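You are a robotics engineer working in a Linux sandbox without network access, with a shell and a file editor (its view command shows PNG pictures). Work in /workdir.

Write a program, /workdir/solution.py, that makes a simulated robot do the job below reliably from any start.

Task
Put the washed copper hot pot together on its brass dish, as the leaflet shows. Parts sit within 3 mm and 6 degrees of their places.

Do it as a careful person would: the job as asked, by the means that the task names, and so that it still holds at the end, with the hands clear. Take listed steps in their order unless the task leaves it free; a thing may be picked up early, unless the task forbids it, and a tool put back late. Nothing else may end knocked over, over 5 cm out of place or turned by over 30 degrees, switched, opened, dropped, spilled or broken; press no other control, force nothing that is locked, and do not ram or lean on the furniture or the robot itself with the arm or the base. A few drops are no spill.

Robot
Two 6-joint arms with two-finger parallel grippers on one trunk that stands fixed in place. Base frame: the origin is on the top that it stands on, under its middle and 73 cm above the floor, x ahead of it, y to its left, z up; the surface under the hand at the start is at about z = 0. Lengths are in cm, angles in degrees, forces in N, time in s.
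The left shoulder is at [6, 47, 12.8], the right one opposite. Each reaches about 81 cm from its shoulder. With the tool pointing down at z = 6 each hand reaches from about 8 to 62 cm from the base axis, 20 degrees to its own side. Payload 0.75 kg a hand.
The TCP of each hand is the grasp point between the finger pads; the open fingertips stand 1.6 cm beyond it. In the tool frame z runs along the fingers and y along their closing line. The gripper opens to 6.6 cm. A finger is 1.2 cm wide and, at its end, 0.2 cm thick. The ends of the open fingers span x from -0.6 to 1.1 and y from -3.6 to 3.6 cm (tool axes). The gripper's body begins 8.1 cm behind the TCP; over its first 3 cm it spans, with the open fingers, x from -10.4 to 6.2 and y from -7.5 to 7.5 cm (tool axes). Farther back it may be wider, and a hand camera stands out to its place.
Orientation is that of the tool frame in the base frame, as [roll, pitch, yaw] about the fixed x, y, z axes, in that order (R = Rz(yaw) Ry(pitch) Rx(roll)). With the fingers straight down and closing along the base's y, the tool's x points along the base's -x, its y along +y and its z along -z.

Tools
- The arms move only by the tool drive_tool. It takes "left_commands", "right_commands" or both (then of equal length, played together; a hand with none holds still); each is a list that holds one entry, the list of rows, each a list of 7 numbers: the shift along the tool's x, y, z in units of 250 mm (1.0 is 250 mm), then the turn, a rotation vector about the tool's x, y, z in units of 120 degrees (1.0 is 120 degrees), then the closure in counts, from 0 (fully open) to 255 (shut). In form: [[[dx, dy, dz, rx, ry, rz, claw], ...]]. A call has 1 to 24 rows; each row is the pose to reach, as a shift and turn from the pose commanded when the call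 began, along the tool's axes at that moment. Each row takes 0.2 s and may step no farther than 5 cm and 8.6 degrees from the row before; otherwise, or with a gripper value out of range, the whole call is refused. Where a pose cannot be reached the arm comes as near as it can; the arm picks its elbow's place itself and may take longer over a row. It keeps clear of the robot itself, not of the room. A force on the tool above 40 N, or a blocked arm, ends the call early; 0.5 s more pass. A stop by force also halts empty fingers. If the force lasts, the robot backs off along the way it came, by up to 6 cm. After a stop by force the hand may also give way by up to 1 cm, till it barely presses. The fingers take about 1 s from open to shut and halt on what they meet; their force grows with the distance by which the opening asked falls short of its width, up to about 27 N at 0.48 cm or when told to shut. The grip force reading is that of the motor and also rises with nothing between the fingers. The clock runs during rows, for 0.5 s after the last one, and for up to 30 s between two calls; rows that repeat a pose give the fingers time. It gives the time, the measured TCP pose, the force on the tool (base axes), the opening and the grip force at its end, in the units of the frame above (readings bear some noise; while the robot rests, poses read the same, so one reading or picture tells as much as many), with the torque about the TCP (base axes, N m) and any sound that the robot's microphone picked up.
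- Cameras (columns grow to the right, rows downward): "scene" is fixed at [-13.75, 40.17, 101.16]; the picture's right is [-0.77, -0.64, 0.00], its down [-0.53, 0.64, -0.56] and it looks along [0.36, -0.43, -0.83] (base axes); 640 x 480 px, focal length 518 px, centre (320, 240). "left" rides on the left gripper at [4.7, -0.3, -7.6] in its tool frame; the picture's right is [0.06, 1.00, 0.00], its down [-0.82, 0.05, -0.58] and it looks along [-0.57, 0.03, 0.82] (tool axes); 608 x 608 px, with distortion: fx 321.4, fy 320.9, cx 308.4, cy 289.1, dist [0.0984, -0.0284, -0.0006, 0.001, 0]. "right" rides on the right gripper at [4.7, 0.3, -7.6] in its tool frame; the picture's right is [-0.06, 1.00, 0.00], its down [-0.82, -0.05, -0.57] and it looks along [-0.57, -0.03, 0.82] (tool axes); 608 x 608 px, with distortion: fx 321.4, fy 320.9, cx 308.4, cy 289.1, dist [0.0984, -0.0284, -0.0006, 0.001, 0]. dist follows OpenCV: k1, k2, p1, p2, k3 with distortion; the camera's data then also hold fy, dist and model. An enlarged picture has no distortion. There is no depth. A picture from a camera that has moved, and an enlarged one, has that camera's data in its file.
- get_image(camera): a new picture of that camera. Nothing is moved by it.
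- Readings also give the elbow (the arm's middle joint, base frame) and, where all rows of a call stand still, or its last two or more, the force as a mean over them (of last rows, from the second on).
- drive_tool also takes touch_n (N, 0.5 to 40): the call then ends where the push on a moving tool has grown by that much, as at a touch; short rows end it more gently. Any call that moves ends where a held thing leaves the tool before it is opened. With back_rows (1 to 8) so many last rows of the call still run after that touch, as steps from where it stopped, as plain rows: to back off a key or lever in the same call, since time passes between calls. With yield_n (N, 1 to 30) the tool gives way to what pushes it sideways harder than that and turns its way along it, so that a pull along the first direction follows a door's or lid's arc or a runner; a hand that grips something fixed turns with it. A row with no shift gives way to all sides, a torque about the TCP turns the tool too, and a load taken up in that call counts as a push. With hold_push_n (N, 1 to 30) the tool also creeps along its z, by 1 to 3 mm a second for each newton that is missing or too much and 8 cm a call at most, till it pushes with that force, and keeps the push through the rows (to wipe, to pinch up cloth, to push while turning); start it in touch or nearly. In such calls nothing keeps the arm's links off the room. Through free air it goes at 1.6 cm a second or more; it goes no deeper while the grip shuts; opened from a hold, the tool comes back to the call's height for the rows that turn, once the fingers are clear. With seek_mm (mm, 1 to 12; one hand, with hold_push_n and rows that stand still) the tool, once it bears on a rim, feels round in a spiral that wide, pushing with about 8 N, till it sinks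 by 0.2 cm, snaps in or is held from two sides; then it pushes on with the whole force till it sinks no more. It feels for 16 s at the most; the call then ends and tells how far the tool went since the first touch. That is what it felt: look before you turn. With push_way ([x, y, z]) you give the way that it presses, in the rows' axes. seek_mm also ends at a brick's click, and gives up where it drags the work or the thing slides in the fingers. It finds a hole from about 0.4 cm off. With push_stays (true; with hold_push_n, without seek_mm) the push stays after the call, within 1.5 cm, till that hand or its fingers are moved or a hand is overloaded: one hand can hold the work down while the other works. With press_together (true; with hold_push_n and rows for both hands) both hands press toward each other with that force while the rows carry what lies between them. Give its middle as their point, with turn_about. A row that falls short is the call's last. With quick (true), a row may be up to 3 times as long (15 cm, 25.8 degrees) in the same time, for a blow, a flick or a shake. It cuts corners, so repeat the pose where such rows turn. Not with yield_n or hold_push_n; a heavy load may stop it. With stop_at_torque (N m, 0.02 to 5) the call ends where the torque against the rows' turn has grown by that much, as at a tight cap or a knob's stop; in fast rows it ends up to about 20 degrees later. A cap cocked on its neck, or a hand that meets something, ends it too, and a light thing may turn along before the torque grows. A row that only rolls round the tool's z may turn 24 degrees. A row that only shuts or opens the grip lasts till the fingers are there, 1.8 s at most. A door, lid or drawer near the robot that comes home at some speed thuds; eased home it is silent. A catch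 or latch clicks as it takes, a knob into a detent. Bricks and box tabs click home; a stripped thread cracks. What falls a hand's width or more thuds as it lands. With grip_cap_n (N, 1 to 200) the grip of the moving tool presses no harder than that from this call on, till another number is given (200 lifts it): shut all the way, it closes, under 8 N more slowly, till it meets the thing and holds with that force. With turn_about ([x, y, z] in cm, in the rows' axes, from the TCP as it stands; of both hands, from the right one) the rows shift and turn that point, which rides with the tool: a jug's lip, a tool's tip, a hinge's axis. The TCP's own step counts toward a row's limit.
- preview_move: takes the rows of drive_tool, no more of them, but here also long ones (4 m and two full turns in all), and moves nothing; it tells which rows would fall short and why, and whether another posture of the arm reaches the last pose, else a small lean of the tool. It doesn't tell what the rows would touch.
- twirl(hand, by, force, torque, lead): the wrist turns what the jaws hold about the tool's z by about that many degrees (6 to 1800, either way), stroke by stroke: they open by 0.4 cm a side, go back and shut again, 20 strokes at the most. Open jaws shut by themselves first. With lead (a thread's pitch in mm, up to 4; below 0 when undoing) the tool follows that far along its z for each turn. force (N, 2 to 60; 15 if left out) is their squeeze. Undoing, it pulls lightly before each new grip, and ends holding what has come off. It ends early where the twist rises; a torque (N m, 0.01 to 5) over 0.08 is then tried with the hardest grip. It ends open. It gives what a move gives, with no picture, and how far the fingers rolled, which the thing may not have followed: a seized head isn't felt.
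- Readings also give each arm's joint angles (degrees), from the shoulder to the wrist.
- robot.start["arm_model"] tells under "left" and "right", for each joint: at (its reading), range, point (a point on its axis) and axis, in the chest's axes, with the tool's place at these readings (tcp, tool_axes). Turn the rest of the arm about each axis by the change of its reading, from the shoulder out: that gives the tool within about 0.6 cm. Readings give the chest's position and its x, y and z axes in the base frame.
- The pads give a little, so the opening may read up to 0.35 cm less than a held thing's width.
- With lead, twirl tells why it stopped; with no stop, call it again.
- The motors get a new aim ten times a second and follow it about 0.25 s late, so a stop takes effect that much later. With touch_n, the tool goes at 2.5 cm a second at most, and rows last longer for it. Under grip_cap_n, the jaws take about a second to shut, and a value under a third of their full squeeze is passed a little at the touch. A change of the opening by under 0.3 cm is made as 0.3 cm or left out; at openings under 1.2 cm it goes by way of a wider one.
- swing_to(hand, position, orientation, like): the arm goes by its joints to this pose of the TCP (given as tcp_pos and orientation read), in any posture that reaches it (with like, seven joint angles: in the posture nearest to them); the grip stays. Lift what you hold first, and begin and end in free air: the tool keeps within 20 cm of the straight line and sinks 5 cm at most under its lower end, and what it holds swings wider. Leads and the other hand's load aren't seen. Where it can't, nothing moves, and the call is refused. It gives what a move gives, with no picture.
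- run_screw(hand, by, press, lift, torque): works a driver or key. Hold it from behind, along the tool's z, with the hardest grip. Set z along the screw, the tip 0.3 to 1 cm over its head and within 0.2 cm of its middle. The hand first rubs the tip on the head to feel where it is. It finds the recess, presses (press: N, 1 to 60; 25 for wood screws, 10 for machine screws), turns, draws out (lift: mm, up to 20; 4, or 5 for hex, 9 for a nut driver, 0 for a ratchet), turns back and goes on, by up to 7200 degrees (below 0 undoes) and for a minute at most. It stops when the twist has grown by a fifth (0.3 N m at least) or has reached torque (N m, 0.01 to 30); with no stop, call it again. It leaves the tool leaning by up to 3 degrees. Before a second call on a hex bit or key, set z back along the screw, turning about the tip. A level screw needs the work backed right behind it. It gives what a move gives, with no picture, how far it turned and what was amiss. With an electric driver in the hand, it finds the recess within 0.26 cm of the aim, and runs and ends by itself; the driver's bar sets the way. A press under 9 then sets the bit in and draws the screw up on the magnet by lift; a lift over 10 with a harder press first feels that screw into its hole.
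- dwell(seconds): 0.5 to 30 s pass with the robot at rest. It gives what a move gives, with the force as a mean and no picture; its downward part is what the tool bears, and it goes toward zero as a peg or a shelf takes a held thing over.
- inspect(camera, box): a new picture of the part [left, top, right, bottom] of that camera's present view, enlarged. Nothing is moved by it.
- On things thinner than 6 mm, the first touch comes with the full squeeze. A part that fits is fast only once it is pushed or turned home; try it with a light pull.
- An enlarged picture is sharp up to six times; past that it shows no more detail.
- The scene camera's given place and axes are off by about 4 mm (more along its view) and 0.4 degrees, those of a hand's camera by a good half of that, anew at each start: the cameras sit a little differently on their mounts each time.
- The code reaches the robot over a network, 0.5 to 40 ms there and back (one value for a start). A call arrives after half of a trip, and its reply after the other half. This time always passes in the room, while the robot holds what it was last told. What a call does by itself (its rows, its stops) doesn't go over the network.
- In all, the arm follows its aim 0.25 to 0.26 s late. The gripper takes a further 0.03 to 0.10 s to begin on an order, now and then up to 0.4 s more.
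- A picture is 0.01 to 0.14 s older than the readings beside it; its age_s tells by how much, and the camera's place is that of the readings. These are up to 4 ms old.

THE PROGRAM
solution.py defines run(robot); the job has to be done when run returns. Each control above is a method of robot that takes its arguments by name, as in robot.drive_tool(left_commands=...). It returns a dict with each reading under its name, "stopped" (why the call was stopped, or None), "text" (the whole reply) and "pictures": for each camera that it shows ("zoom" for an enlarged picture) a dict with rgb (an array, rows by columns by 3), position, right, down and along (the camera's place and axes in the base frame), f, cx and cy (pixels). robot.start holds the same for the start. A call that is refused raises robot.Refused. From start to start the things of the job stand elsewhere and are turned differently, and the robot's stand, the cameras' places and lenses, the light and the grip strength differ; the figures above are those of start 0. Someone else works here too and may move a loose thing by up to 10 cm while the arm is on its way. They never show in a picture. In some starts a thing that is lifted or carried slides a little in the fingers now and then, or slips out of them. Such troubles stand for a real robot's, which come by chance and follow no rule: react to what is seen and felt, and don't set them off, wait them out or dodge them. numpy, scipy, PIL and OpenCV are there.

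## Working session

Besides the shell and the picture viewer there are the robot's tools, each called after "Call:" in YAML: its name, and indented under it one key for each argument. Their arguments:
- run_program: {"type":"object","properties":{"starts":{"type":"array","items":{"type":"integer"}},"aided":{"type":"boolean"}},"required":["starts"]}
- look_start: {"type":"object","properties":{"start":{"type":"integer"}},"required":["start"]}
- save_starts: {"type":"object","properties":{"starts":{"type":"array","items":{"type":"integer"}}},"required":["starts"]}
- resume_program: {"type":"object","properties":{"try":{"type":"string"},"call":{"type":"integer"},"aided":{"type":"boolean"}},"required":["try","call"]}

Start 0 reads:
clock: 0.0
left_tcp_pos: [39.53, 46.98, 20.33]
left_orientation: [179.8, -0.8, 179.7]
left_wrist_force: [0.2, 0.1, -1.0]
left_ft_torque: [-0.01, 0.0, -0.03]
left_opening: 6.6
left_finger_force: 0.0
left_joint angles: [0.2, -3.8, 0.0, 99.2, -0.2, 85.4, -0.1]
left_elbow: [9.89, 47.01, 43.11]
right_tcp_pos: [28.8, -35.29, 34.29]
right_orientation: [-179.7, -0.5, 180.0]
right_wrist_force: [0.1, -0.3, -0.4]
right_ft_torque: [0.01, 0.04, -0.03]
right_opening: 6.6
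right_finger_force: 0.2
right_joint angles: [27.2, -15.2, 0.0, 83.8, 0.0, 112.1, 27.2]
right_elbow: [4.12, -48.01, 43.31]
chest position: [0.01, 0.01, 12.81]
chest axes: [[1.0, 0.0004, 0.0], [-0.0004, 1.0, 0.0], [0.0, 0.0, 1.0]]
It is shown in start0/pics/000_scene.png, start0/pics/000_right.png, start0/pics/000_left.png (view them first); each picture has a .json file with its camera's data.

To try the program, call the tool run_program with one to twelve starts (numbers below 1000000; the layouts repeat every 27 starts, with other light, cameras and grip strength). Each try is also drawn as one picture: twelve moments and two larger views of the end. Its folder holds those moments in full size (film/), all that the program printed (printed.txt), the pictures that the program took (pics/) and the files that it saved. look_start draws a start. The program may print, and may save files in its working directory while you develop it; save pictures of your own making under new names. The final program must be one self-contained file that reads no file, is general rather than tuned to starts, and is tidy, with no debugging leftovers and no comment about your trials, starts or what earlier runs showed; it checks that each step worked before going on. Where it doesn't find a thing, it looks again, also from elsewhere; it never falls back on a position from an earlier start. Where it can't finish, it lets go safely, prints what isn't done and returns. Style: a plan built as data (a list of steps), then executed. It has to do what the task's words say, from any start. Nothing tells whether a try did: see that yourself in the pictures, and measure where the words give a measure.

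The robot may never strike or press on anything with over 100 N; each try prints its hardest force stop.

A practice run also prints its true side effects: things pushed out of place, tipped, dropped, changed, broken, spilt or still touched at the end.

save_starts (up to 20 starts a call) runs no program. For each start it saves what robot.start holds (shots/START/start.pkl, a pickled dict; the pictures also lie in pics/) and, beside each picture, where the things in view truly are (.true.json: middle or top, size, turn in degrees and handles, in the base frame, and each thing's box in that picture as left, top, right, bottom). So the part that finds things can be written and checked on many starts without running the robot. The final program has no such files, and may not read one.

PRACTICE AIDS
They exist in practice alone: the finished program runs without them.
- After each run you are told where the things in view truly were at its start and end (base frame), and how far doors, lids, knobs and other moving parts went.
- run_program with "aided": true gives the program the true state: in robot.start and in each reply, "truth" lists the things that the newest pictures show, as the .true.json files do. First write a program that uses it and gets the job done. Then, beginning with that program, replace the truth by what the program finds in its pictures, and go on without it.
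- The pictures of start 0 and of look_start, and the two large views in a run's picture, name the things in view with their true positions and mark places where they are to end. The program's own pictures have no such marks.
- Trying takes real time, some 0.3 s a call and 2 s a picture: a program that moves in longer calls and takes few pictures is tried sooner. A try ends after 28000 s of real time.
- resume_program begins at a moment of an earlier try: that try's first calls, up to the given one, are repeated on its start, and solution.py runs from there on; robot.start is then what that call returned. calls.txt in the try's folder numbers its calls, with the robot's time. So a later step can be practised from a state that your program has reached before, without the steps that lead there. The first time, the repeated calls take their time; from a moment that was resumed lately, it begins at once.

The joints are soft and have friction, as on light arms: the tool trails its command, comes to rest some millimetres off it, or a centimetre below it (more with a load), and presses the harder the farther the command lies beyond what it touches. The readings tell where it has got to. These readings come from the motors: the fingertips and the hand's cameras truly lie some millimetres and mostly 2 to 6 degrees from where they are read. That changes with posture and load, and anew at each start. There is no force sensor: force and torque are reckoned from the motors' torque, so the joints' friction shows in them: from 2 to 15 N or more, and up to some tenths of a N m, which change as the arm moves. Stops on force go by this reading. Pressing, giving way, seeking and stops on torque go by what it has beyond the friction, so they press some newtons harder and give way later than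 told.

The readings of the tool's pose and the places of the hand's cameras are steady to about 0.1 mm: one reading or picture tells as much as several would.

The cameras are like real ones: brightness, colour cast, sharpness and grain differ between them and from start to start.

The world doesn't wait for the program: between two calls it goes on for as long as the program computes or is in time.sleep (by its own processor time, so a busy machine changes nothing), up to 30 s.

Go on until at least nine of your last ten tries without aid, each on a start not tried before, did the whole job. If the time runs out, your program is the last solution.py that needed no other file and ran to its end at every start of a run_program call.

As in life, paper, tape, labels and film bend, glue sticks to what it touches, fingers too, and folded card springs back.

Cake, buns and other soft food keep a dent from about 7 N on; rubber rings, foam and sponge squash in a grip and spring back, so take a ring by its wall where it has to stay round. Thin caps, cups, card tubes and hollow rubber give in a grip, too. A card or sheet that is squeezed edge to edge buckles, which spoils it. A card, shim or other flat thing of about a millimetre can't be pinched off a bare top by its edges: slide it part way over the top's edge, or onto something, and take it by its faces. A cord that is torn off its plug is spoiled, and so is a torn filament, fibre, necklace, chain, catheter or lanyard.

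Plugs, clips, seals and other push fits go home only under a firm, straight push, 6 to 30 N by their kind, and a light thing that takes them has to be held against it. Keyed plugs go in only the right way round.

```bash
cd /workdir; ls -laR . | head -50; cat start0/pics/*.json; nproc; free -g; python3 -V; pip list 2>/dev/null
```

```text
.:
total 16
drwxr-xr-x  4 agent agent 4096 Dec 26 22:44 .
drwxr-xr-x 22 root  root  4096 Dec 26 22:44 ..
drwxr-xr-x  2 agent agent 4096 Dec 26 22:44 pics
drwxr-xr-x  3 agent agent 4096 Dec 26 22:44 start0

./pics:
total 8
drwxr-xr-x 2 agent agent 4096 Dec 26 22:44 .
drwxr-xr-x 4 agent agent 4096 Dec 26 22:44 ..

./start0:
total 12
drwxr-xr-x 3 agent agent 4096 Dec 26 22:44 .
drwxr-xr-x 4 agent agent 4096 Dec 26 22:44 ..
drwxr-xr-x 2 agent agent 4096 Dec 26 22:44 pics

./start0/pics:
total 1296
drwxr-xr-x 2 agent agent   4096 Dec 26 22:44 .
drwxr-xr-x 3 agent agent   4096 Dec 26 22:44 ..
-rw-r--r-- 1 agent agent    273 Jan  1  1970 000_left.json
-rw-r--r-- 1 agent agent 407886 Jan  1  1970 000_left.png
-rw-r--r-- 1 agent agent    275 Jan  1  1970 000_right.json
-rw-r--r-- 1 agent agent 420702 Jan  1  1970 000_right.png
-rw-r--r-- 1 agent agent    196 Jan  1  1970 000_scene.json
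-rw-r--r-- 1 agent agent 474687 Jan  1  1970 000_scene.png
{"position": [34.98, 46.56, 27.86], "right": [-0.0538, 0.9986, 0.0038], "down": [0.8243, 0.0423, 0.5646], "along": [0.5636, 0.0335, -0.8253], "f": 321.4, "cx": 308.4, "cy": 289.1, "fy": 320.9, "dist": [0.0984, -0.0284, -0.0006, 0.001, 0], "model": "radial", "age_s": 0.105}{"position": [24.05, -34.95, 41.98], "right": [0.0616, 0.9981, -0.006], "down": [0.8215, -0.0473, 0.5681], "along": [0.5668, -0.0399, -0.8228], "f": 321.4, "cx": 308.4, "cy": 289.1, "fy": 320.9, "dist": [0.0984, -0.0284, -0.0006, 0.001, 0], "model": "radial", "age_s": 0.111}{"position": [-13.75, 40.17, 101.16], "right": [-0.7688, -0.6394, 0.0], "down": [-0.5293, 0.6364, -0.561], "along": [0.3587, -0.4313, -0.8278], "f": 517.6, "cx": 320.0, "cy": 240.0, "age_s": 0.11}2
               total        used        free      shared  buff/cache   available
Mem:               3           0           3           0           0           3
Swap:              0           0           0
Python 3.13.15
```

View /workdir/start0/pics/000_scene.png

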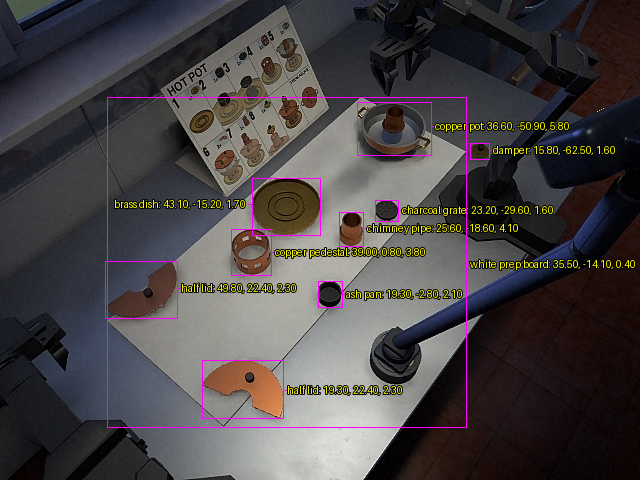

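View /workdir/start0/pics/000_right.png

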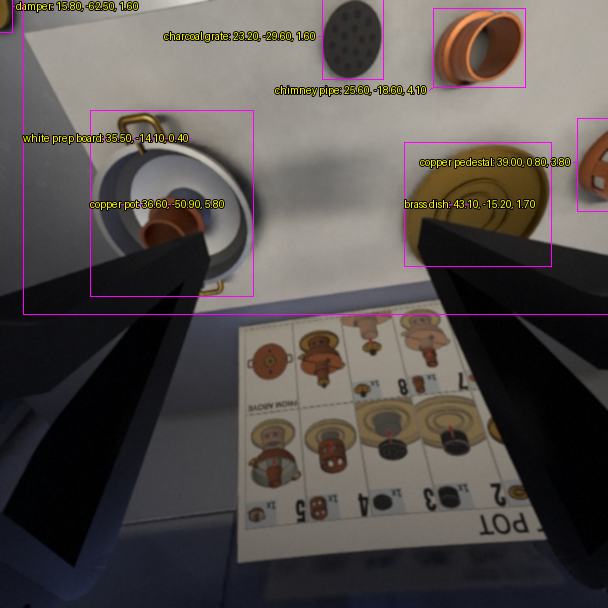

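View /workdir/start0/pics/000_left.png

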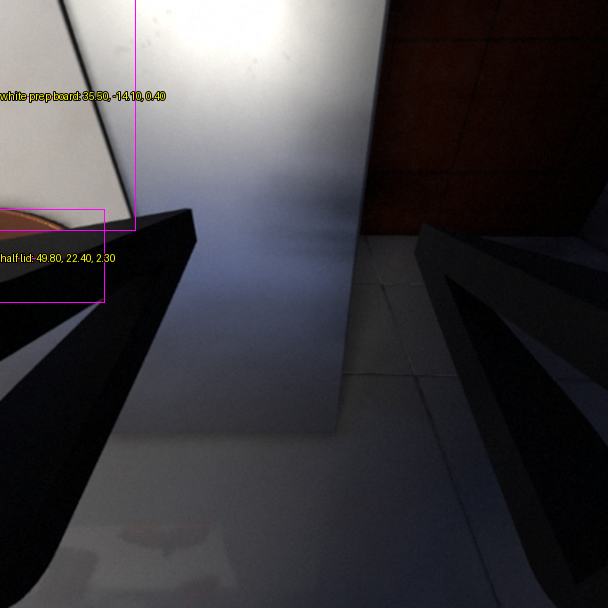

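Call:
save_starts:
  starts: [0,1,2,3,4,5,6,7,8,9,10,11,12,13]

```text
shots/0: start.pkl, pics/000_scene.true.json, pics/000_right.true.json, pics/000_left.true.json
shots/1: start.pkl, pics/000_scene.true.json, pics/000_right.true.json, pics/000_left.true.json
shots/2: start.pkl, pics/000_scene.true.json, pics/000_right.true.json, pics/000_left.true.json
shots/3: start.pkl, pics/000_scene.true.json, pics/000_right.true.json, pics/000_left.true.json
shots/4: start.pkl, pics/000_scene.true.json, pics/000_right.true.json, pics/000_left.true.json
shots/5: start.pkl, pics/000_scene.true.json, pics/000_right.true.json, pics/000_left.true.json
shots/6: start.pkl, pics/000_scene.true.json, pics/000_right.true.json, pics/000_left.true.json
shots/7: start.pkl, pics/000_scene.true.json, pics/000_right.true.json, pics/000_left.true.json
shots/8: start.pkl, pics/000_scene.true.json, pics/000_right.true.json, pics/000_left.true.json
shots/9: start.pkl, pics/000_scene.true.json, pics/000_right.true.json, pics/000_left.true.json
shots/10: start.pkl, pics/000_scene.true.json, pics/000_right.true.json, pics/000_left.true.json
shots/11: start.pkl, pics/000_scene.true.json, pics/000_right.true.json, pics/000_left.true.json
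shots/12: start.pkl, pics/000_scene.true.json, pics/000_right.true.json, pics/000_left.true.json
shots/13: start.pkl, pics/000_scene.true.json, pics/000_right.true.json, pics/000_left.true.json
```

```bash
cd /workdir; ls shots/0 shots/0/pics; cat shots/0/pics/000_scene.true.json; python3 -c "
import pickle
d=pickle.load(open('shots/0/start.pkl','rb'))
for k,v in d.items():
    if k=='pictures':
        for c,p in v.items(): print(c,{a:(b if a!='rgb' else b.shape) for a,b in p.items()})
    else: print(k,v)
"; python3 -c "import cv2,scipy,numpy,PIL;print(cv2.__version__,scipy.__version__,numpy.__version__,PIL.__version__)"; python3 -c "import matplotlib"; python3 -c "import mujoco"; which gcc g++
```

```text
shots/0:
pics
start.pkl

shots/0/pics:
000_left.json
000_left.png
000_left.true.json
000_right.json
000_right.png
000_right.true.json
000_scene.json
000_scene.png
000_scene.true.json
{"time_s": 0.0, "things": [{"name": "brass dish", "centre": [43.1, -15.2, 1.7], "size": [16.6, 16.6, 1.8], "yaw": -90.0, "tilt": 0, "foot_top_z": [0.8, 2.6], "box": [252, 178, 320, 235]}, {"name": "ash pan", "centre": [19.3, -2.8, 2.1], "size": [5.2, 5.2, 2.6], "yaw": -56.0, "tilt": 0, "foot_top_z": [0.8, 3.4], "box": [318, 281, 342, 307]}, {"name": "charcoal grate", "centre": [23.2, -29.6, 1.6], "size": [5.6, 5.6, 1.6], "yaw": -54.0, "tilt": 0, "foot_top_z": [0.8, 2.4], "box": [375, 200, 398, 221]}, {"name": "copper pedestal", "centre": [39.0, 0.8, 3.8], "size": [8.2, 8.2, 6.0], "yaw": -48.0, "tilt": 0, "foot_top_z": [0.8, 6.8], "box": [231, 229, 271, 275]}, {"name": "copper pot", "centre": [36.6, -50.9, 5.8], "size": [22.1, 16.7, 10.0], "yaw": 1.0, "tilt": 0, "foot_top_z": [0.8, 10.8], "box": [357, 102, 431, 155]}, {"name": "half lid", "centre": [49.8, 22.4, 2.3], "size": [17.0, 8.2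, 3.0], "yaw": 83.0, "tilt": 0, "foot_top_z": [0.8, 3.8], "box": [105, 261, 177, 318]}, {"name": "half lid", "centre": [19.3, 22.4, 2.3], "size": [17.0, 8.2, 3.0], "yaw": -163.0, "tilt": 0, "foot_top_z": [0.8, 3.8], "box": [202, 360, 283, 418]}, {"name": "chimney pipe", "centre": [25.6, -18.6, 4.1], "size": [5.3, 5.3, 6.6], "yaw": 153.0, "tilt": 0, "foot_top_z": [0.8, 7.4], "box": [339, 212, 363, 246]}, {"name": "damper", "centre": [15.8, -62.5, 1.6], "size": [5.0, 5.0, 3.2], "yaw": 100.0, "tilt": 0, "foot_top_z": [0.0, 3.2], "box": [470, 143, 489, 159]}, {"name": "white prep board", "centre": [35.5, -14.1, 0.4], "size": [92.0, 35.0, 0.8], "yaw": -89.0, "tilt": 0, "foot_top_z": [0.0, 0.8], "box": [107, 97, 466, 427]}]}stopped None
text clock: 0.0
left_tcp_pos: [39.53, 46.98, 20.33]
left_orientation: [179.8, -0.8, 179.7]
left_wrist_force: [0.2, 0.1, -1.0]
left_ft_torque: [-0.01, 0.0, -0.03]
left_opening: 6.6
left_finger_force: 0.0
left_joint angles: [0.2, -3.8, 0.0, 99.2, -0.2, 85.4, -0.1]
left_elbow: [9.89, 47.01, 43.11]
right_tcp_pos: [28.8, -35.29, 34.29]
right_orientation: [-179.7, -0.5, 180.0]
right_wrist_force: [0.1, -0.3, -0.4]
right_ft_torque: [0.01, 0.04, -0.03]
right_opening: 6.6
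right_finger_force: 0.2
right_joint angles: [27.2, -15.2, 0.0, 83.8, 0.0, 112.1, 27.2]
right_elbow: [4.12, -48.01, 43.31]
chest position: [0.01, 0.01, 12.81]
chest axes: [[1.0, 0.0004, 0.0], [-0.0004, 1.0, 0.0], [0.0, 0.0, 1.0]]
clock 0.0
left_tcp_pos [39.53, 46.98, 20.33]
left_orientation [179.8, -0.8, 179.7]
left_wrist_force [0.2, 0.1, -1.0]
left_ft_torque [-0.01, 0.0, -0.03]
left_opening 6.6
left_finger_force 0.0
left_joint angles [0.2, -3.8, 0.0, 99.2, -0.2, 85.4, -0.1]
left_elbow [9.89, 47.01, 43.11]
right_tcp_pos [28.8, -35.29, 34.29]
right_orientation [-179.7, -0.5, 180.0]
right_wrist_force [0.1, -0.3, -0.4]
right_ft_torque [0.01, 0.04, -0.03]
right_opening 6.6
right_finger_force 0.2
right_joint angles [27.2, -15.2, 0.0, 83.8, 0.0, 112.1, 27.2]
right_elbow [4.12, -48.01, 43.31]
chest position [0.01, 0.01, 12.81]
chest axes [[1.0, 0.0004, 0.0], [-0.0004, 1.0, 0.0], [0.0, 0.0, 1.0]]
scene {'position': array([-13.75,  40.17, 101.16]), 'right': array([-0.7688, -0.6394,  0.    ]), 'down': array([-0.5293,  0.6364, -0.561 ]), 'along': array([ 0.3587, -0.4313, -0.8278]), 'f': 517.6, 'cx': 320.0, 'cy': 240.0, 'age_s': 0.11, 'rgb': (480, 640, 3)}
right {'position': array([ 24.05, -34.95,  41.98]), 'right': array([ 0.0616,  0.9981, -0.006 ]), 'down': array([ 0.8215, -0.0473,  0.5681]), 'along': array([ 0.5668, -0.0399, -0.8228]), 'f': 321.4, 'cx': 308.4, 'cy': 289.1, 'fy': 320.9, 'dist': array([ 0.0984, -0.0284, -0.0006,  0.001 ,  0.    ]), 'model': 'radial', 'age_s': 0.111, 'rgb': (608, 608, 3)}
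left {'position': array([34.98, 46.56, 27.86]), 'right': array([-0.0538,  0.9986,  0.0038]), 'down': array([0.8243, 0.0423, 0.5646]), 'along': array([ 0.5636,  0.0335, -0.8253]), 'f': 321.4, 'cx': 308.4, 'cy': 289.1, 'fy': 320.9, 'dist': array([ 0.0984, -0.0284, -0.0006,  0.001 ,  0.    ]), 'model': 'radial', 'age_s': 0.105, 'rgb': (608, 608, 3)}
arm_model {'left': {'at': [0.17, -3.79, 0.0, 99.21, -0.16, 85.41, -0.14], 'range': [[-175.0, 175.0], [-104.0, 70.0], [0.0, 0.0], [2.0, 178.0], [-175.0, 175.0], [-105.0, 126.0], [-175.0, 175.0]], 'point': [[6.0, 47.0, -4.8], [6.0, 47.0, 0.0], [6.0, 47.0, 0.0], [9.96, 46.99, 30.33], [29.87, 46.93, 28.45], [39.82, 46.9, 27.5], [39.67, 46.93, 17.03]], 'axis': [[0.0, 0.0, -1.0], [0.003, 1.0, 0.0], [0.0, 0.0, 0.0], [0.003, 1.0, 0.0], [-0.9955, 0.0029, 0.0943], [0.0032, 1.0, 0.0027], [0.0144, -0.0028, 0.9999]], 'slides': [False, False, False, False, False, False, False], 'tcp': [39.54, 46.96, 7.53], 'tool_axes': [[-0.9999, 0.0048, 0.0136], [0.0048, 1.0, 0.0027], [-0.0136, 0.0028, -0.9999]]}, 'right': {'at': [27.21, -15.19, 0.0, 83.78, -0.03, 112.07, 27.17], 'range': [[-175.0, 175.0], [-104.0, 70.0], [0.0, 0.0], [2.0, 178.0], [-175.0, 175.0], [-105.0, 126.0], [-175.0, 175.0]], 'point': [[6.0, -47.0, -4.8], [6.0, -47.0, 0.0], [6.0, -47.0, 0.0], [4.12, -47.97, 30.52], [20.68, -39.45, 37.81], [28.96, -35.19, 41.46], [28.86, -35.25, 30.99]], 'axis': [[0.0, 0.0, 1.0], [-0.4573, 0.8893, 0.0], [0.0, 0.0, 0.0], [-0.4573, 0.8893, 0.0], [0.828, 0.4257, 0.365], [-0.4571, 0.8894, -0.0005], [-0.0101, -0.0057, -0.9999]], 'slides': [False, False, False, False, False, False, False], 'tcp': [28.77, -35.31, 21.49], 'tool_axes': [[-1.0, 0.0003, 0.0093], [0.0002, 1.0, -0.0057], [-0.0093, -0.0057, -0.9999]]}}
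4.12.0 1.16.1 2.3.5 12.3.0Traceback (most recent call last):
  File "<string>", line 1, in <module>
    import matplotlib
ModuleNotFoundError: No module named 'matplotlib'
which: no gcc in (/usr/local/sbin:/usr/local/bin:/usr/sbin:/usr/bin:/sbin:/bin)
which: no g++ in (/usr/local/sbin:/usr/local/bin:/usr/sbin:/usr/bin:/sbin:/bin)
```

Call:
save_starts:
  starts: [14,15,16,17,18,19,20,21,22,23,24,25,26]

```text
shots/14: start.pkl, pics/000_scene.true.json, pics/000_right.true.json, pics/000_left.true.json
shots/15: start.pkl, pics/000_scene.true.json, pics/000_right.true.json, pics/000_left.true.json
shots/16: start.pkl, pics/000_scene.true.json, pics/000_right.true.json, pics/000_left.true.json
shots/17: start.pkl, pics/000_scene.true.json, pics/000_right.true.json, pics/000_left.true.json
shots/18: start.pkl, pics/000_scene.true.json, pics/000_right.true.json, pics/000_left.true.json
shots/19: start.pkl, pics/000_scene.true.json, pics/000_right.true.json, pics/000_left.true.json
shots/20: start.pkl, pics/000_scene.true.json, pics/000_right.true.json, pics/000_left.true.json
shots/21: start.pkl, pics/000_scene.true.json, pics/000_right.true.json, pics/000_left.true.json
shots/22: start.pkl, pics/000_scene.true.json, pics/000_right.true.json, pics/000_left.true.json
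shots/23: start.pkl, pics/000_scene.true.json, pics/000_right.true.json, pics/000_left.true.json
shots/24: start.pkl, pics/000_scene.true.json, pics/000_right.true.json, pics/000_left.true.json
shots/25: start.pkl, pics/000_scene.true.json, pics/000_right.true.json, pics/000_left.true.json
shots/26: start.pkl, pics/000_scene.true.json, pics/000_right.true.json, pics/000_left.true.json
```

```bash
cd /workdir; mkdir -p dev; cat > dev/montage.py <<'E'
import sys,cv2,numpy as np
def montage(files,out,cols=3,scale=1.0,label=True):
    ims=[]
    for f in files:
        im=cv2.imread(f) if isinstance(f,str) else f
        if scale!=1: im=cv2.resize(im,None,fx=scale,fy=scale,interpolation=cv2.INTER_AREA if scale<1 else cv2.INTER_CUBIC)
        if label and isinstance(f,str): cv2.putText(im,f[-28:],(4,14),0,0.45,(0,255,255),1)
        ims.append(im)
    h=max(i.shape[0] for i in ims);w=max(i.shape[1] for i in ims)
    rows=(len(ims)+cols-1)//cols
    M=np.zeros((rows*h,cols*w,3),np.uint8)
    for k,i in enumerate(ims): M[k//cols*h:k//cols*h+i.shape[0],k%cols*w:k%cols*w+i.shape[1]]=i
    cv2.imwrite(out,M)
if __name__=='__main__':
    montage(sys.argv[4:],sys.argv[1],int(sys.argv[2]),float(sys.argv[3]))
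E
python3 dev/montage.py dev/m1.png 3 1 shots/{1,2,3,4,5,6,7,8,9}/pics/000_scene.png
python3 - <<'E'
import json,pickle
for s in range(27):
    t=json.load(open(f'shots/{s}/pics/000_scene.true.json'))['things']
    d=pickle.load(open(f'shots/{s}/start.pkl','rb'))
    print(s,d['left_tcp_pos'],d['right_tcp_pos'],d['scene']['position'] if 'scene' in d else d['pictures']['scene']['position'])
    print('   ','; '.join(f"{x['name'].split()[-1]} {x['centre'][0]:.0f},{x['centre'][1]:.0f},{x['foot_top_z'][0]} y{x['yaw']:.0f}" for x in t))
import collections
S=collections.defaultdict(set)
for s in range(27):
    for x in json.load(open(f'shots/{s}/pics/000_scene.true.json'))['things']:
        S[x['name']].add(tuple(x['size'])+(x['tilt'],))
for k,v in S.items(): print(k,v)
E
```

```text
0 [39.53, 46.98, 20.33] [28.8, -35.29, 34.29] [-13.75  40.17 101.16]
    dish 43,-15,0.8 y-90; pan 19,-3,0.8 y-56; grate 23,-30,0.8 y-54; pedestal 39,1,0.8 y-48; pot 37,-51,0.8 y1; lid 50,22,0.8 y83; lid 19,22,0.8 y-163; pipe 26,-19,0.8 y153; damper 16,-62,0.0 y100; board 36,-14,0.0 y-89
1 [34.63, 6.2, 21.63] [30.0, -18.56, 26.45] [-20.72 101.84  94.42]
    dish 35,-1,0.8 y-91; pan 21,-3,0.8 y113; grate 19,-12,0.8 y-179; pedestal 49,6,0.8 y-97; pot 41,-24,0.8 y76; lid 45,41,0.8 y58; lid 21,39,0.8 y101; pipe 24,-36,0.8 y112; damper 8,-27,0.0 y122; board 35,-1,0.0 y-91; leaflet 66,0,0.0 y-92
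2 [33.91, 9.62, 21.78] [35.62, -21.69, 21.87] [  1.65 -56.04  90.77]
    dish 44,-2,0.8 y78; pan 18,26,0.8 y125; grate 25,2,0.8 y138; pedestal 43,19,0.8 y-107; pot 42,-30,0.8 y77; lid 42,35,0.8 y40; lid 27,34,0.8 y-89; pipe 19,-9,0.8 y-24; damper 17,-19,-0.6 y133; board 35,-0,0.0 y-89; leaflet 67,-8,0.0 y-92
3 [34.53, 7.01, 21.77] [37.15, -24.89, 24.72] [-23.63  91.23 103.78]
    dish 31,-2,0.8 y0; pan 17,8,-0.2 y18; grate 17,-2,-0.4 y-104; pedestal 37,18,0.8 y-57; pot 40,-26,0.8 y-90; lid 37,42,0.8 y-87; lid 20,33,0.8 y-122; pipe 16,-14,-0.2 y-125; damper 26,-46,0.8 y-42; board 36,-1,0.0 y-90; leaflet 66,-1,0.0 y-92
4 [33.68, 10.48, 24.69] [30.05, -18.62, 29.18] [-26.22 113.6  138.6 ]
    dish 35,7,0.8 y0; pan 19,22,0.8 y25; grate 25,-12,0.8 y134; pedestal 44,27,0.8 y170; pot 41,-24,0.8 y99; lid 43,42,0.8 y94; lid 28,36,0.8 y54; pipe 15,-12,-0.1 y-68; damper 24,-32,0.8 y-142; board 35,10,0.0 y-92; leaflet 68,13,0.0 y-91
5 [32.53, 13.47, 21.81] [33.14, -12.19, 21.81] [-10.06 -34.78 100.44]
    dish 36,9,0.8 y-118; pan 12,14,0.0 y-5; grate 15,-30,-0.2 y85; pedestal 30,29,0.8 y11; pot 39,-17,0.8 y-90; lid 48,47,0.8 y174; lid 23,51,0.8 y79; pipe 24,-29,0.8 y-179; damper 20,-14,0.8 y-92; board 34,9,0.0 y-90; leaflet 65,8,0.0 y-88
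6 [39.53, 47.0, 20.35] [30.61, -36.52, 31.25] [-34.05 -63.69  85.24]
    dish 32,-22,0.8 y123; pan 17,1,-0.2 y-170; grate 10,-22,0.0 y126; pedestal 36,-1,0.8 y96; pot 40,-46,0.8 y-90; lid 49,18,0.8 y-93; lid 23,17,0.8 y-171; pipe 21,-48,0.8 y-90; damper 17,-60,-0.6 y40; board 36,-21,0.0 y-90
7 [33.18, 11.71, 21.75] [29.8, -18.95, 28.88] [ -62.49 -140.39  155.21]
    dish 42,8,0.8 y12; pan 17,8,-0.2 y17; grate 18,-28,0.8 y97; pedestal 47,25,0.8 y-49; pot 43,-18,0.8 y79; lid 47,44,0.8 y-30; lid 17,26,0.0 y-40; pipe 13,-5,0.0 y-70; damper 6,-14,0.0 y47; board 36,9,0.0 y-90; leaflet 66,6,0.0 y-91
8 [39.64, 47.09, 26.83] [31.64, -44.59, 27.4] [-25.3  -96.23 159.74]
    dish 38,-19,0.8 y176; pan 14,11,0.0 y2; grate 19,-24,0.8 y-84; pedestal 31,-1,0.8 y-34; pot 39,-42,0.8 y-88; lid 42,23,0.8 y-62; lid 20,26,0.8 y-127; pipe 20,-37,0.8 y-36; damper 20,-55,0.8 y-87; board 34,-17,0.0 y-88
9 [31.75, 15.38, 21.85] [32.76, -12.99, 21.82] [-20.85 -81.14 156.44]
    dish 36,7,0.8 y98; pan 18,-0,-0.2 y166; grate 17,14,-0.3 y173; pedestal 44,24,0.8 y25; pot 40,-15,0.8 y-90; lid 43,46,0.8 y-179; lid 25,38,0.8 y-68; pipe 26,-11,0.8 y30; damper 20,-36,-0.8 y-48; board 36,10,0.0 y-90; leaflet 67,7,0.0 y-89
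10 [33.71, 10.24, 25.06] [36.6, -19.97, 21.86] [-33.52 -54.07  75.01]
    dish 35,8,0.8 y76; pan 22,25,0.8 y-124; grate 20,-7,0.8 y173; pedestal 47,29,0.8 y-14; pot 39,-28,0.8 y66; lid 35,50,0.8 y24; lid 24,36,0.8 y-4; pipe 13,-26,-0.2 y-42; damper 17,-38,-0.6 y-63; board 33,9,0.0 y-90; leaflet 64,2,0.0 y-93
11 [34.71, 5.71, 21.72] [30.51, -17.74, 28.01] [-23.89  71.44 119.54]
    dish 29,3,0.8 y-38; pan 20,26,0.8 y111; grate 26,-13,0.8 y-89; pedestal 38,25,0.8 y127; pot 43,-25,0.8 y76; lid 48,38,0.8 y-177; lid 23,41,0.8 y27; pipe 15,-16,-0.1 y-153; damper 26,-36,0.8 y-89; board 35,6,0.0 y-89; leaflet 66,8,0.0 y-92
12 [33.36, 11.39, 24.29] [30.8, -17.25, 24.95] [ -7.73 -56.26  87.64]
    dish 40,10,0.8 y156; pan 21,16,0.8 y-153; grate 22,-32,0.8 y-44; pedestal 39,27,0.8 y1; pot 39,-28,0.8 y-90; lid 42,48,0.8 y-49; lid 15,30,-0.2 y95; pipe 20,-18,0.8 y88; damper 16,-10,-0.6 y-114; board 35,7,0.0 y-89; leaflet 66,4,0.0 y-91
13 [34.8, 5.53, 21.7] [27.43, -22.29, 33.4] [-40.31 100.08 141.92]
    dish 35,-8,0.8 y-144; pan 19,13,0.8 y-5; grate 15,2,0.0 y82; pedestal 36,12,0.8 y32; pot 43,-33,0.8 y178; lid 51,32,0.8 y-125; lid 18,33,0.8 y47; pipe 16,-35,-0.2 y-111; damper 25,-33,0.8 y-16; board 35,-4,0.0 y-91; leaflet 66,-1,0.0 y-90
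14 [28.07, 6.31, 27.2] [38.53, -27.71, 21.91] [ -2.6   88.39 114.04]
    dish 45,-3,0.8 y170; pan 26,-2,0.8 y64; grate 28,-21,0.8 y-157; pedestal 47,19,0.8 y176; pot 42,-38,0.8 y174; lid 44,37,0.8 y50; lid 24,35,0.8 y-81; pipe 19,-31,0.8 y123; damper 17,-16,-0.6 y-127; board 36,-1,0.0 y-90; leaflet 67,-1,0.0 y-91
15 [39.5, 47.03, 20.28] [27.72, -42.99, 31.01] [-32.4   58.07 128.27]
    dish 31,-9,0.8 y10; pan 26,11,0.8 y137; grate 14,-15,0.0 y41; pedestal 43,8,0.8 y115; pot 37,-49,0.8 y91; lid 38,32,0.8 y88; lid 18,27,0.8 y-32; pipe 24,-50,0.8 y-76; damper 15,-36,-0.6 y123
16 [39.5, 46.97, 20.29] [27.15, -31.84, 34.35] [-7.18 48.7  93.25]
    dish 40,-11,0.8 y-38; pan 21,11,0.8 y87; grate 23,-17,0.8 y136; pedestal 30,8,0.8 y90; pot 41,-36,0.8 y-90; lid 49,22,0.8 y145; lid 25,32,0.8 y-144; pipe 28,-36,0.8 y-37; damper 23,-50,0.8 y85; board 36,-10,0.0 y-90
17 [35.08, 3.83, 21.7] [41.06, -29.61, 21.87] [ -60.24 -118.34  111.04]
    dish 38,-2,0.8 y121; pan 15,12,0.0 y-123; grate 18,-15,0.8 y175; pedestal 49,20,0.8 y-68; pot 43,-28,0.8 y96; lid 48,44,0.8 y90; lid 27,42,0.8 y12; pipe 23,-36,0.8 y-56; damper 26,-44,-0.3 y-179; board 35,4,0.0 y-90; leaflet 68,0,0.0 y-90
18 [39.52, 47.08, 20.29] [27.06, -35.42, 33.18] [-14.89  47.92  96.4 ]
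    dish 41,-10,0.8 y-3; pan 19,4,0.8 y-77; grate 20,-40,0.8 y-91; pedestal 35,8,0.8 y-136; pot 42,-35,0.8 y-93; lid 40,30,0.8 y161; lid 19,22,0.8 y-64; pipe 20,-9,0.8 y60; damper 17,-22,-0.9 y121; board 35,-10,0.0 y-89
19 [34.72, 5.86, 21.69] [33.83, -24.48, 21.95] [-53.1   82.69 143.4 ]
    dish 29,12,0.8 y2; pan 23,-5,0.8 y-99; grate 21,-19,0.8 y-30; pedestal 48,16,0.8 y78; pot 41,-35,0.8 y-88; lid 46,31,0.8 y-38; lid 18,33,0.6 y-24; pipe 27,-30,0.8 y-69; damper 26,-43,0.8 y56; board 36,-1,0.0 y-90; leaflet 67,-3,0.0 y-89
20 [39.96, 59.77, 20.64] [40.23, -43.74, 27.7] [ 4.35 89.46 80.8 ]
    dish 43,-7,0.8 y-161; grate 26,-38,0.8 y28; pedestal 48,12,0.8 y6; pot 42,-33,0.8 y-80; lid 45,29,0.8 y105; lid 17,27,-0.4 y80; pipe 15,-15,0.0 y4; damper 4,-15,0.0 y124
21 [39.68, 46.95, 29.29] [34.13, -46.88, 29.83] [-27.79  56.54  88.8 ]
    dish 30,-11,0.8 y170; pan 20,10,0.8 y-89; grate 9,-26,0.0 y57; pedestal 48,-3,0.8 y-17; pot 42,-42,0.8 y-76; lid 43,14,0.8 y-155; lid 19,25,0.8 y172; pipe 25,-55,0.8 y-76; damper 17,-37,-0.3 y90
22 [32.94, 12.48, 21.82] [31.77, -15.41, 25.68] [-11.57 -55.54  88.47]
    dish 39,-5,0.8 y11; pan 22,-12,0.8 y-107; grate 19,9,0.8 y97; pedestal 34,12,0.8 y112; pot 42,-25,0.8 y1; lid 47,31,0.8 y-21; lid 18,32,0.8 y-135; pipe 21,-44,0.8 y84; damper 13,-29,0.0 y-112; board 36,-2,0.0 y-89; leaflet 66,-2,0.0 y-88
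23 [30.61, 17.66, 24.7] [31.83, -15.15, 26.93] [-25.11 -80.97 154.08]
    dish 45,4,0.8 y-88; pan 19,30,0.8 y-62; grate 25,13,0.8 y145; pedestal 30,1,0.8 y-170; pot 41,-24,0.8 y95; lid 49,47,0.8 y-53; lid 26,46,0.8 y-1; pipe 13,-24,0.0 y100; damper 19,-35,0.8 y-134; board 36,6,0.0 y-90; leaflet 66,9,0.0 y-90
24 [35.14, 3.48, 21.69] [39.58, -47.0, 21.17] [-58.61  99.04 125.35]
    dish 40,-7,0.8 y100; pan 9,2,0.0 y17; grate 25,-40,0.8 y105; pedestal 31,10,0.8 y9; pot 43,-31,0.8 y84; lid 41,35,0.8 y40; lid 18,26,0.8 y32; pipe 20,-46,0.8 y-114; damper 18,-11,0.8 y-102; board 34,-6,0.0 y-89; leaflet 66,-5,0.0 y-93
25 [39.64, 47.1, 28.08] [24.7, -38.45, 28.68] [ 6.19 58.31 97.47]
    dish 32,-12,0.8 y176; pan 17,-3,-0.2 y109; grate 8,-11,0.0 y-20; pedestal 48,0,0.8 y-160; pot 41,-41,0.8 y71; lid 45,30,0.8 y44; lid 20,24,0.8 y11; pipe 19,-57,-0.2 y-93; damper 16,-33,-0.5 y47; board 36,-11,0.0 y-90
26 [35.04, 3.83, 21.69] [38.24, -41.1, 26.2] [-42.89  71.84 151.67]
    dish 38,-10,0.8 y56; pan 8,-13,0.0 y115; grate 17,-10,-0.6 y-54; pedestal 36,8,0.8 y-1; pot 40,-36,0.8 y-90; lid 51,22,0.8 y-65; lid 28,27,0.8 y-136; pipe 26,-37,0.8 y5; damper 24,-28,0.8 y-134; board 36,-11,0.0 y-90; leaflet 66,-10,0.0 y-89
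brass dish {(16.6, 16.6, 1.8, 0)}
ash pan {(5.2, 5.2, 2.6, 0), (5.2, 5.2, 2.6, 13), (5.2, 5.2, 2.6, 15), (5.2, 5.2, 2.6, 16)}
charcoal grate {(5.6, 5.6, 1.6, 15), (5.6, 5.6, 1.6, 18), (5.6, 5.6, 1.6, 1), (5.6, 5.6, 1.6, 16), (5.6, 5.6, 1.6, 0), (5.6, 5.6, 1.6, 13)}
copper pedestal {(8.2, 8.2, 6.0, 0)}
copper pot {(22.1, 16.7, 10.0, 0)}
half lid {(17.0, 8.2, 3.0, 5), (17.0, 8.2, 3.0, 8), (17.0, 8.2, 3.0, 1), (17.0, 8.2, 3.0, 10), (17.0, 8.2, 3.0, 0)}
chimney pipe {(5.3, 5.3, 6.6, 9), (5.3, 5.3, 6.6, 11), (5.3, 5.3, 6.6, 13), (5.3, 5.3, 6.6, 16), (5.3, 5.3, 6.6, 0)}
damper {(5.0, 5.0, 3.2, 20), (5.0, 5.0, 3.2, 16), (5.0, 5.0, 3.2, 0), (5.0, 5.0, 3.2, 19), (5.0, 5.0, 3.2, 25), (5.0, 5.0, 3.2, 22), (5.0, 5.0, 3.2, 31), (5.0, 5.0, 3.2, 21)}
white prep board {(92.0, 35.0, 0.8, 0)}
hot pot leaflet {(42.0, 19.3, 26.5, 0)}
```

View /workdir/dev/m1.png

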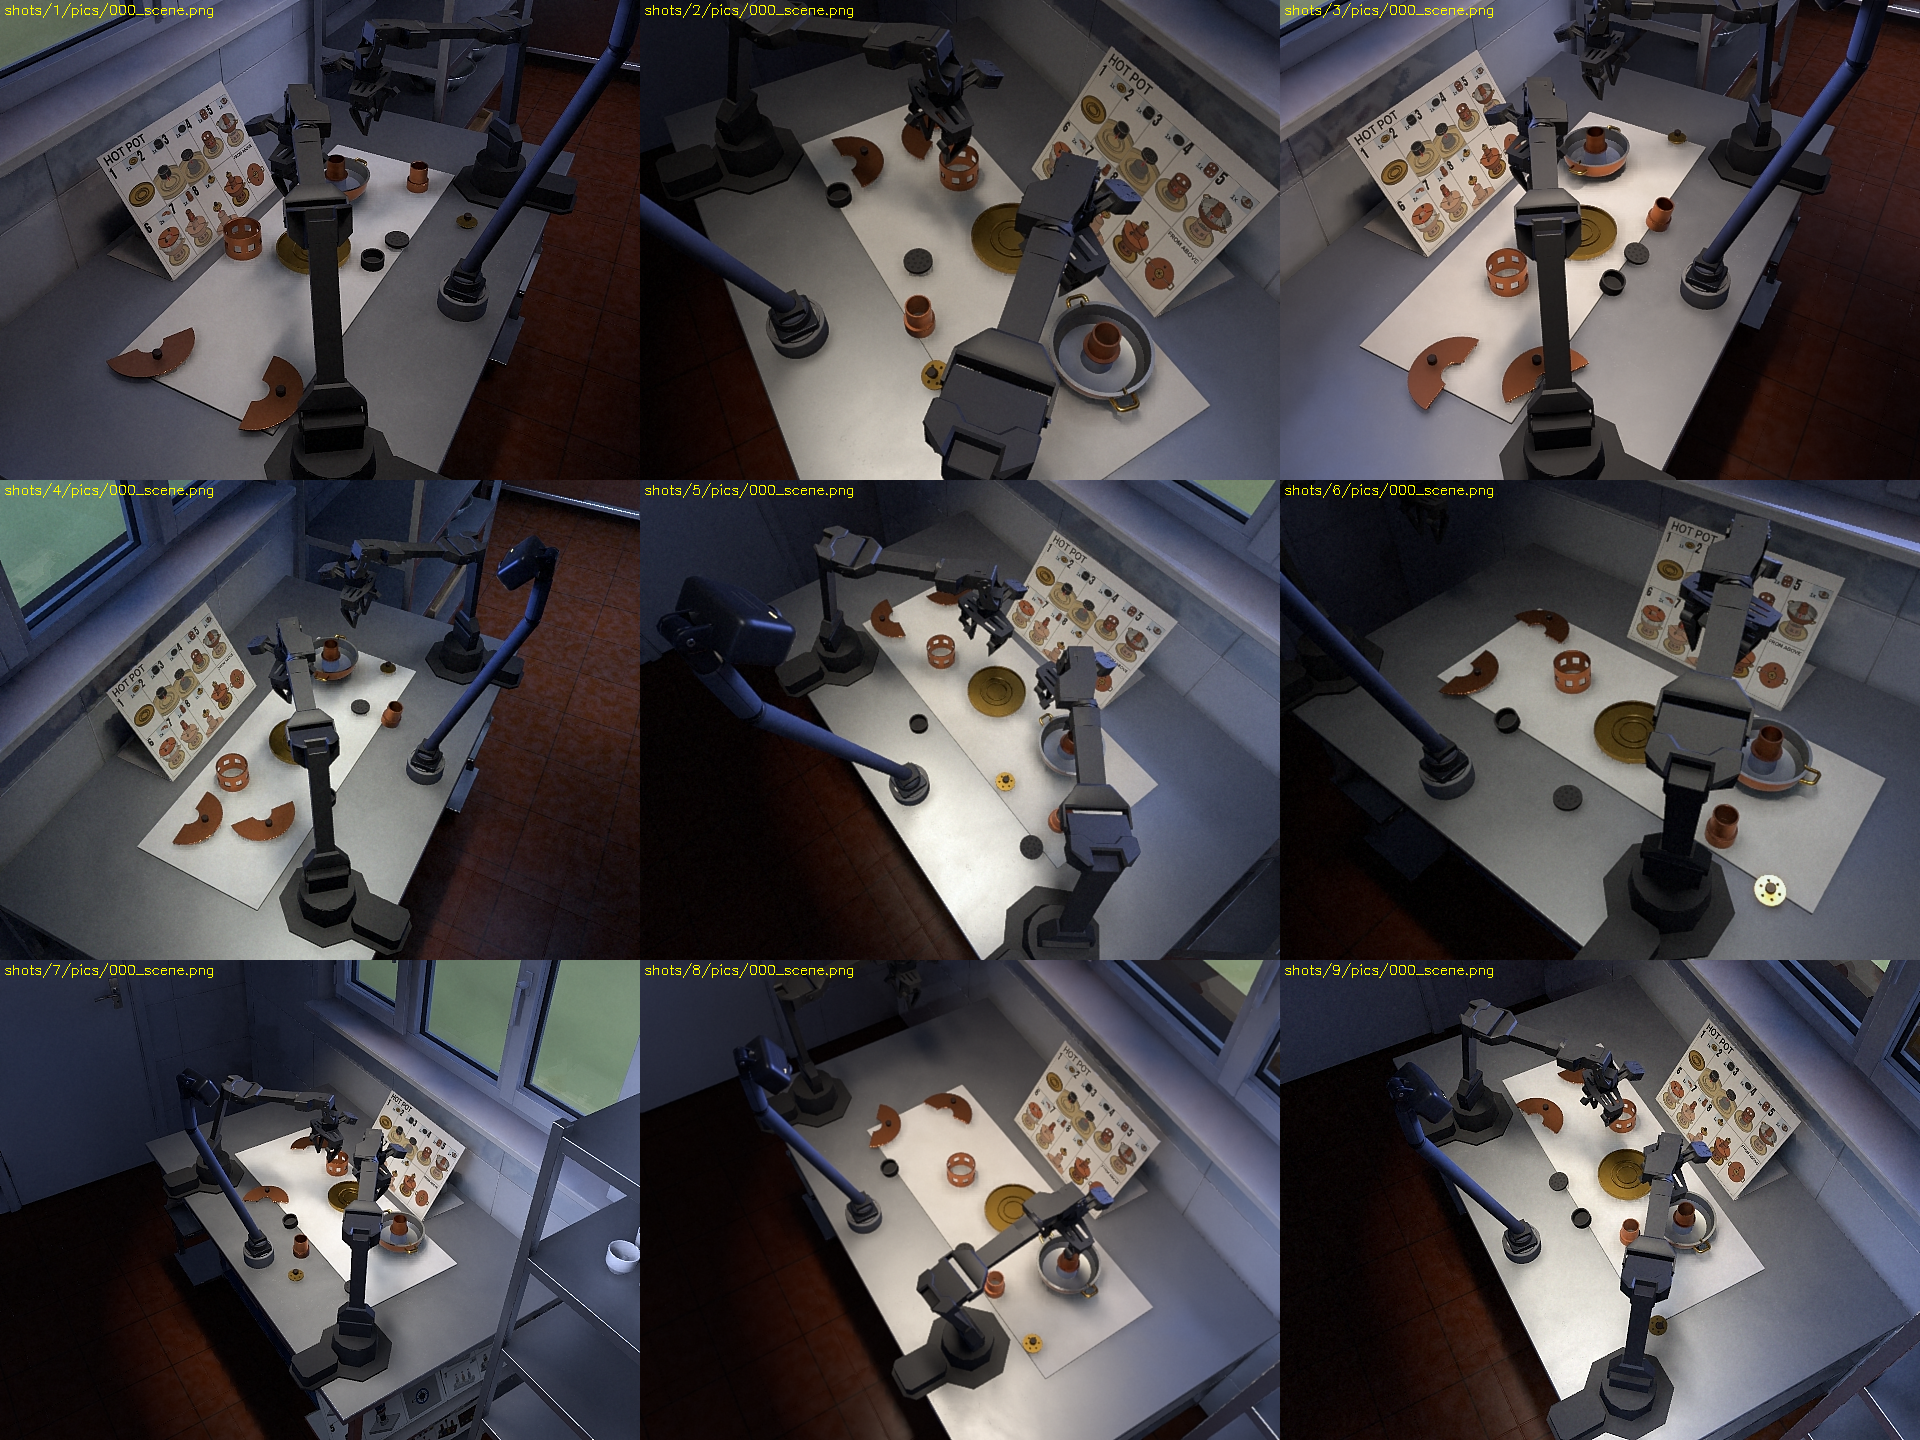

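```bash
cd /workdir; cat > solution.py <<'E'
import numpy as np, cv2
def run(robot):
    def save(n,r):
        p=r['pictures']['zoom']; print(n,p['rgb'].shape,{k:v for k,v in p.items() if k!='rgb'})
        cv2.imwrite(n+'.png',p['rgb'][:,:,::-1])
    r=robot.inspect(camera='right',box=[230,290,560,570]); save('leaf_r',r); print(r['text'])
    r=robot.inspect(camera='scene',box=[150,0,350,200]); save('leaf_s',r)
    print(robot.start['truth'])
    for t in robot.start['truth']:
        print(t)
    for n,b in dict(dish=[245,170,325,240],pan=[300,270,360,320],grate=[360,190,410,230],ped=[215,220,290,280],pot=[350,95,440,165],lid=[195,350,290,425],pipe=[325,205,380,252],damper=[455,130,505,170]).items():
        save(n,robot.inspect(camera='scene',box=b))
    print([a for a in dir(robot) if not a.startswith('_')])
E
```

```text
(no output)
```

Call:
run_program:
  starts: [0]
  aided: true

```text
start 0: the program ran to its end; ended at 0 s after 10 calls; force stops 0; side effects: none; picture: runs/003_start0/film.png
truly, at the start (base frame, cm): brass dish middle [43.1, -15.2, 1.7], turned -90.0 degrees; ash pan middle [19.3, -2.8, 2.1], turned -56.0 degrees; charcoal grate middle [23.2, -29.6, 1.6], turned -54.0 degrees; copper pedestal middle [39.0, 0.8, 3.8], turned -48.0 degrees; copper pot middle [36.6, -50.9, 5.8], turned 1.0 degrees; half lid middle [49.8, 22.4, 2.3], turned 83.0 degrees; half lid middle [19.3, 22.4, 2.3], turned -163.0 degrees; chimney pipe middle [25.6, -18.6, 4.1], turned 153.0 degrees; damper middle [15.8, -62.5, 1.6], turned 100.0 degrees; white prep board middle [35.5, -14.1, 0.4], turned -89.0 degrees
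truly, at the end (base frame, cm): brass dish middle [43.1, -15.2, 1.7], turned -90.0 degrees; ash pan middle [19.3, -2.8, 2.1], turned -56.0 degrees; charcoal grate middle [23.2, -29.6, 1.6], turned -54.0 degrees; copper pedestal middle [39.0, 0.8, 3.8], turned -48.0 degrees; copper pot middle [36.6, -50.9, 5.8], turned 1.0 degrees; half lid middle [49.8, 22.4, 2.3], turned 83.0 degrees; half lid middle [19.3, 22.4, 2.3], turned -163.0 degrees; chimney pipe middle [25.6, -18.6, 4.1], turned 153.0 degrees; damper middle [15.8, -62.5, 1.6], turned 100.0 degrees; white prep board middle [35.5, -14.1, 0.4], turned -89.0 degrees
aw': -163.0, 'tilt': 0, 'foot_top_z': [0.8, 3.8]}
{'name': 'chimney pipe', 'centre': [25.6, -18.6, 4.1], 'size': [5.3, 5.3, 6.6], 'yaw': 153.0, 'tilt': 0, 'foot_top_z': [0.8, 7.4]}
{'name': 'damper', 'centre': [15.8, -62.5, 1.6], 'size': [5.0, 5.0, 3.2], 'yaw': 100.0, 'tilt': 0, 'foot_top_z': [0.0, 3.2]}
{'name': 'white prep board', 'centre': [35.5, -14.1, 0.4], 'size': [92.0, 35.0, 0.8], 'yaw': -89.0, 'tilt': 0, 'foot_top_z': [0.0, 0.8]}
dish (480, 640, 3) {'position': array([-13.75,  40.17, 101.16]), 'right': array([-0.7688, -0.6394,  0.    ]), 'down': array([-0.5293,  0.6364, -0.561 ]), 'along': array([ 0.3587, -0.4313, -0.8278]), 'f': 3549.1, 'cx': 560.0, 'cy': 480.0, 'age_s': 0.1}
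pan (480, 640, 3) {'position': array([-13.75,  40.17, 101.16]), 'right': array([-0.7688, -0.6394,  0.    ]), 'down': array([-0.5293,  0.6364, -0.561 ]), 'along': array([ 0.3587, -0.4313, -0.8278]), 'f': 4968.7, 'cx': 224.0, 'cy': -288.0, 'age_s': 0.097}
grate (480, 640, 3) {'position': array([-13.75,  40.17, 101.16]), 'right': array([-0.7688, -0.6394,  0.    ]), 'down': array([-0.5293,  0.6364, -0.561 ]), 'along': array([ 0.3587, -0.4313, -0.8278]), 'f': 6210.9, 'cx': -460.0, 'cy': 600.0, 'age_s': 0.117}
ped (480, 640, 3) {'position': array([-13.75,  40.17, 101.16]), 'right': array([-0.7688, -0.6394,  0.    ]), 'down': array([-0.5293,  0.6364, -0.561 ]), 'along': array([ 0.3587, -0.4313, -0.8278]), 'f': 4140.6, 'cx': 860.0, 'cy': 160.0, 'age_s': 0.114}
pot (480, 640, 3) {'position': array([-13.75,  40.17, 101.16]), 'right': array([-0.7688, -0.6394,  0.    ]), 'down': array([-0.5293,  0.6364, -0.561 ]), 'along': array([ 0.3587, -0.4313, -0.8278]), 'f': 3549.1, 'cx': -194.3, 'cy': 994.3, 'age_s': 0.111}
lid (480, 640, 3) {'position': array([-13.75,  40.17, 101.16]), 'right': array([-0.7688, -0.6394,  0.    ]), 'down': array([-0.5293,  0.6364, -0.561 ]), 'along': array([ 0.3587, -0.4313, -0.8278]), 'f': 3312.5, 'cx': 816.0, 'cy': -704.0, 'age_s': 0.107}
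pipe (480, 640, 3) {'position': array([-13.75,  40.17, 101.16]), 'right': array([-0.7688, -0.6394,  0.    ]), 'down': array([-0.5293,  0.6364, -0.561 ]), 'along': array([ 0.3587, -0.4313, -0.8278]), 'f': 5285.8, 'cx': -11.9, 'cy': 357.4, 'age_s': 0.104}
damper (480, 640, 3) {'position': array([-13.75,  40.17, 101.16]), 'right': array([-0.7688, -0.6394,  0.    ]), 'down': array([-0.5293,  0.6364, -0.561 ]), 'along': array([ 0.3587, -0.4313, -0.8278]), 'f': 6210.9, 'cx': -1600.0, 'cy': 1320.0, 'age_s': 0.101}
['Refused', 'start']
```

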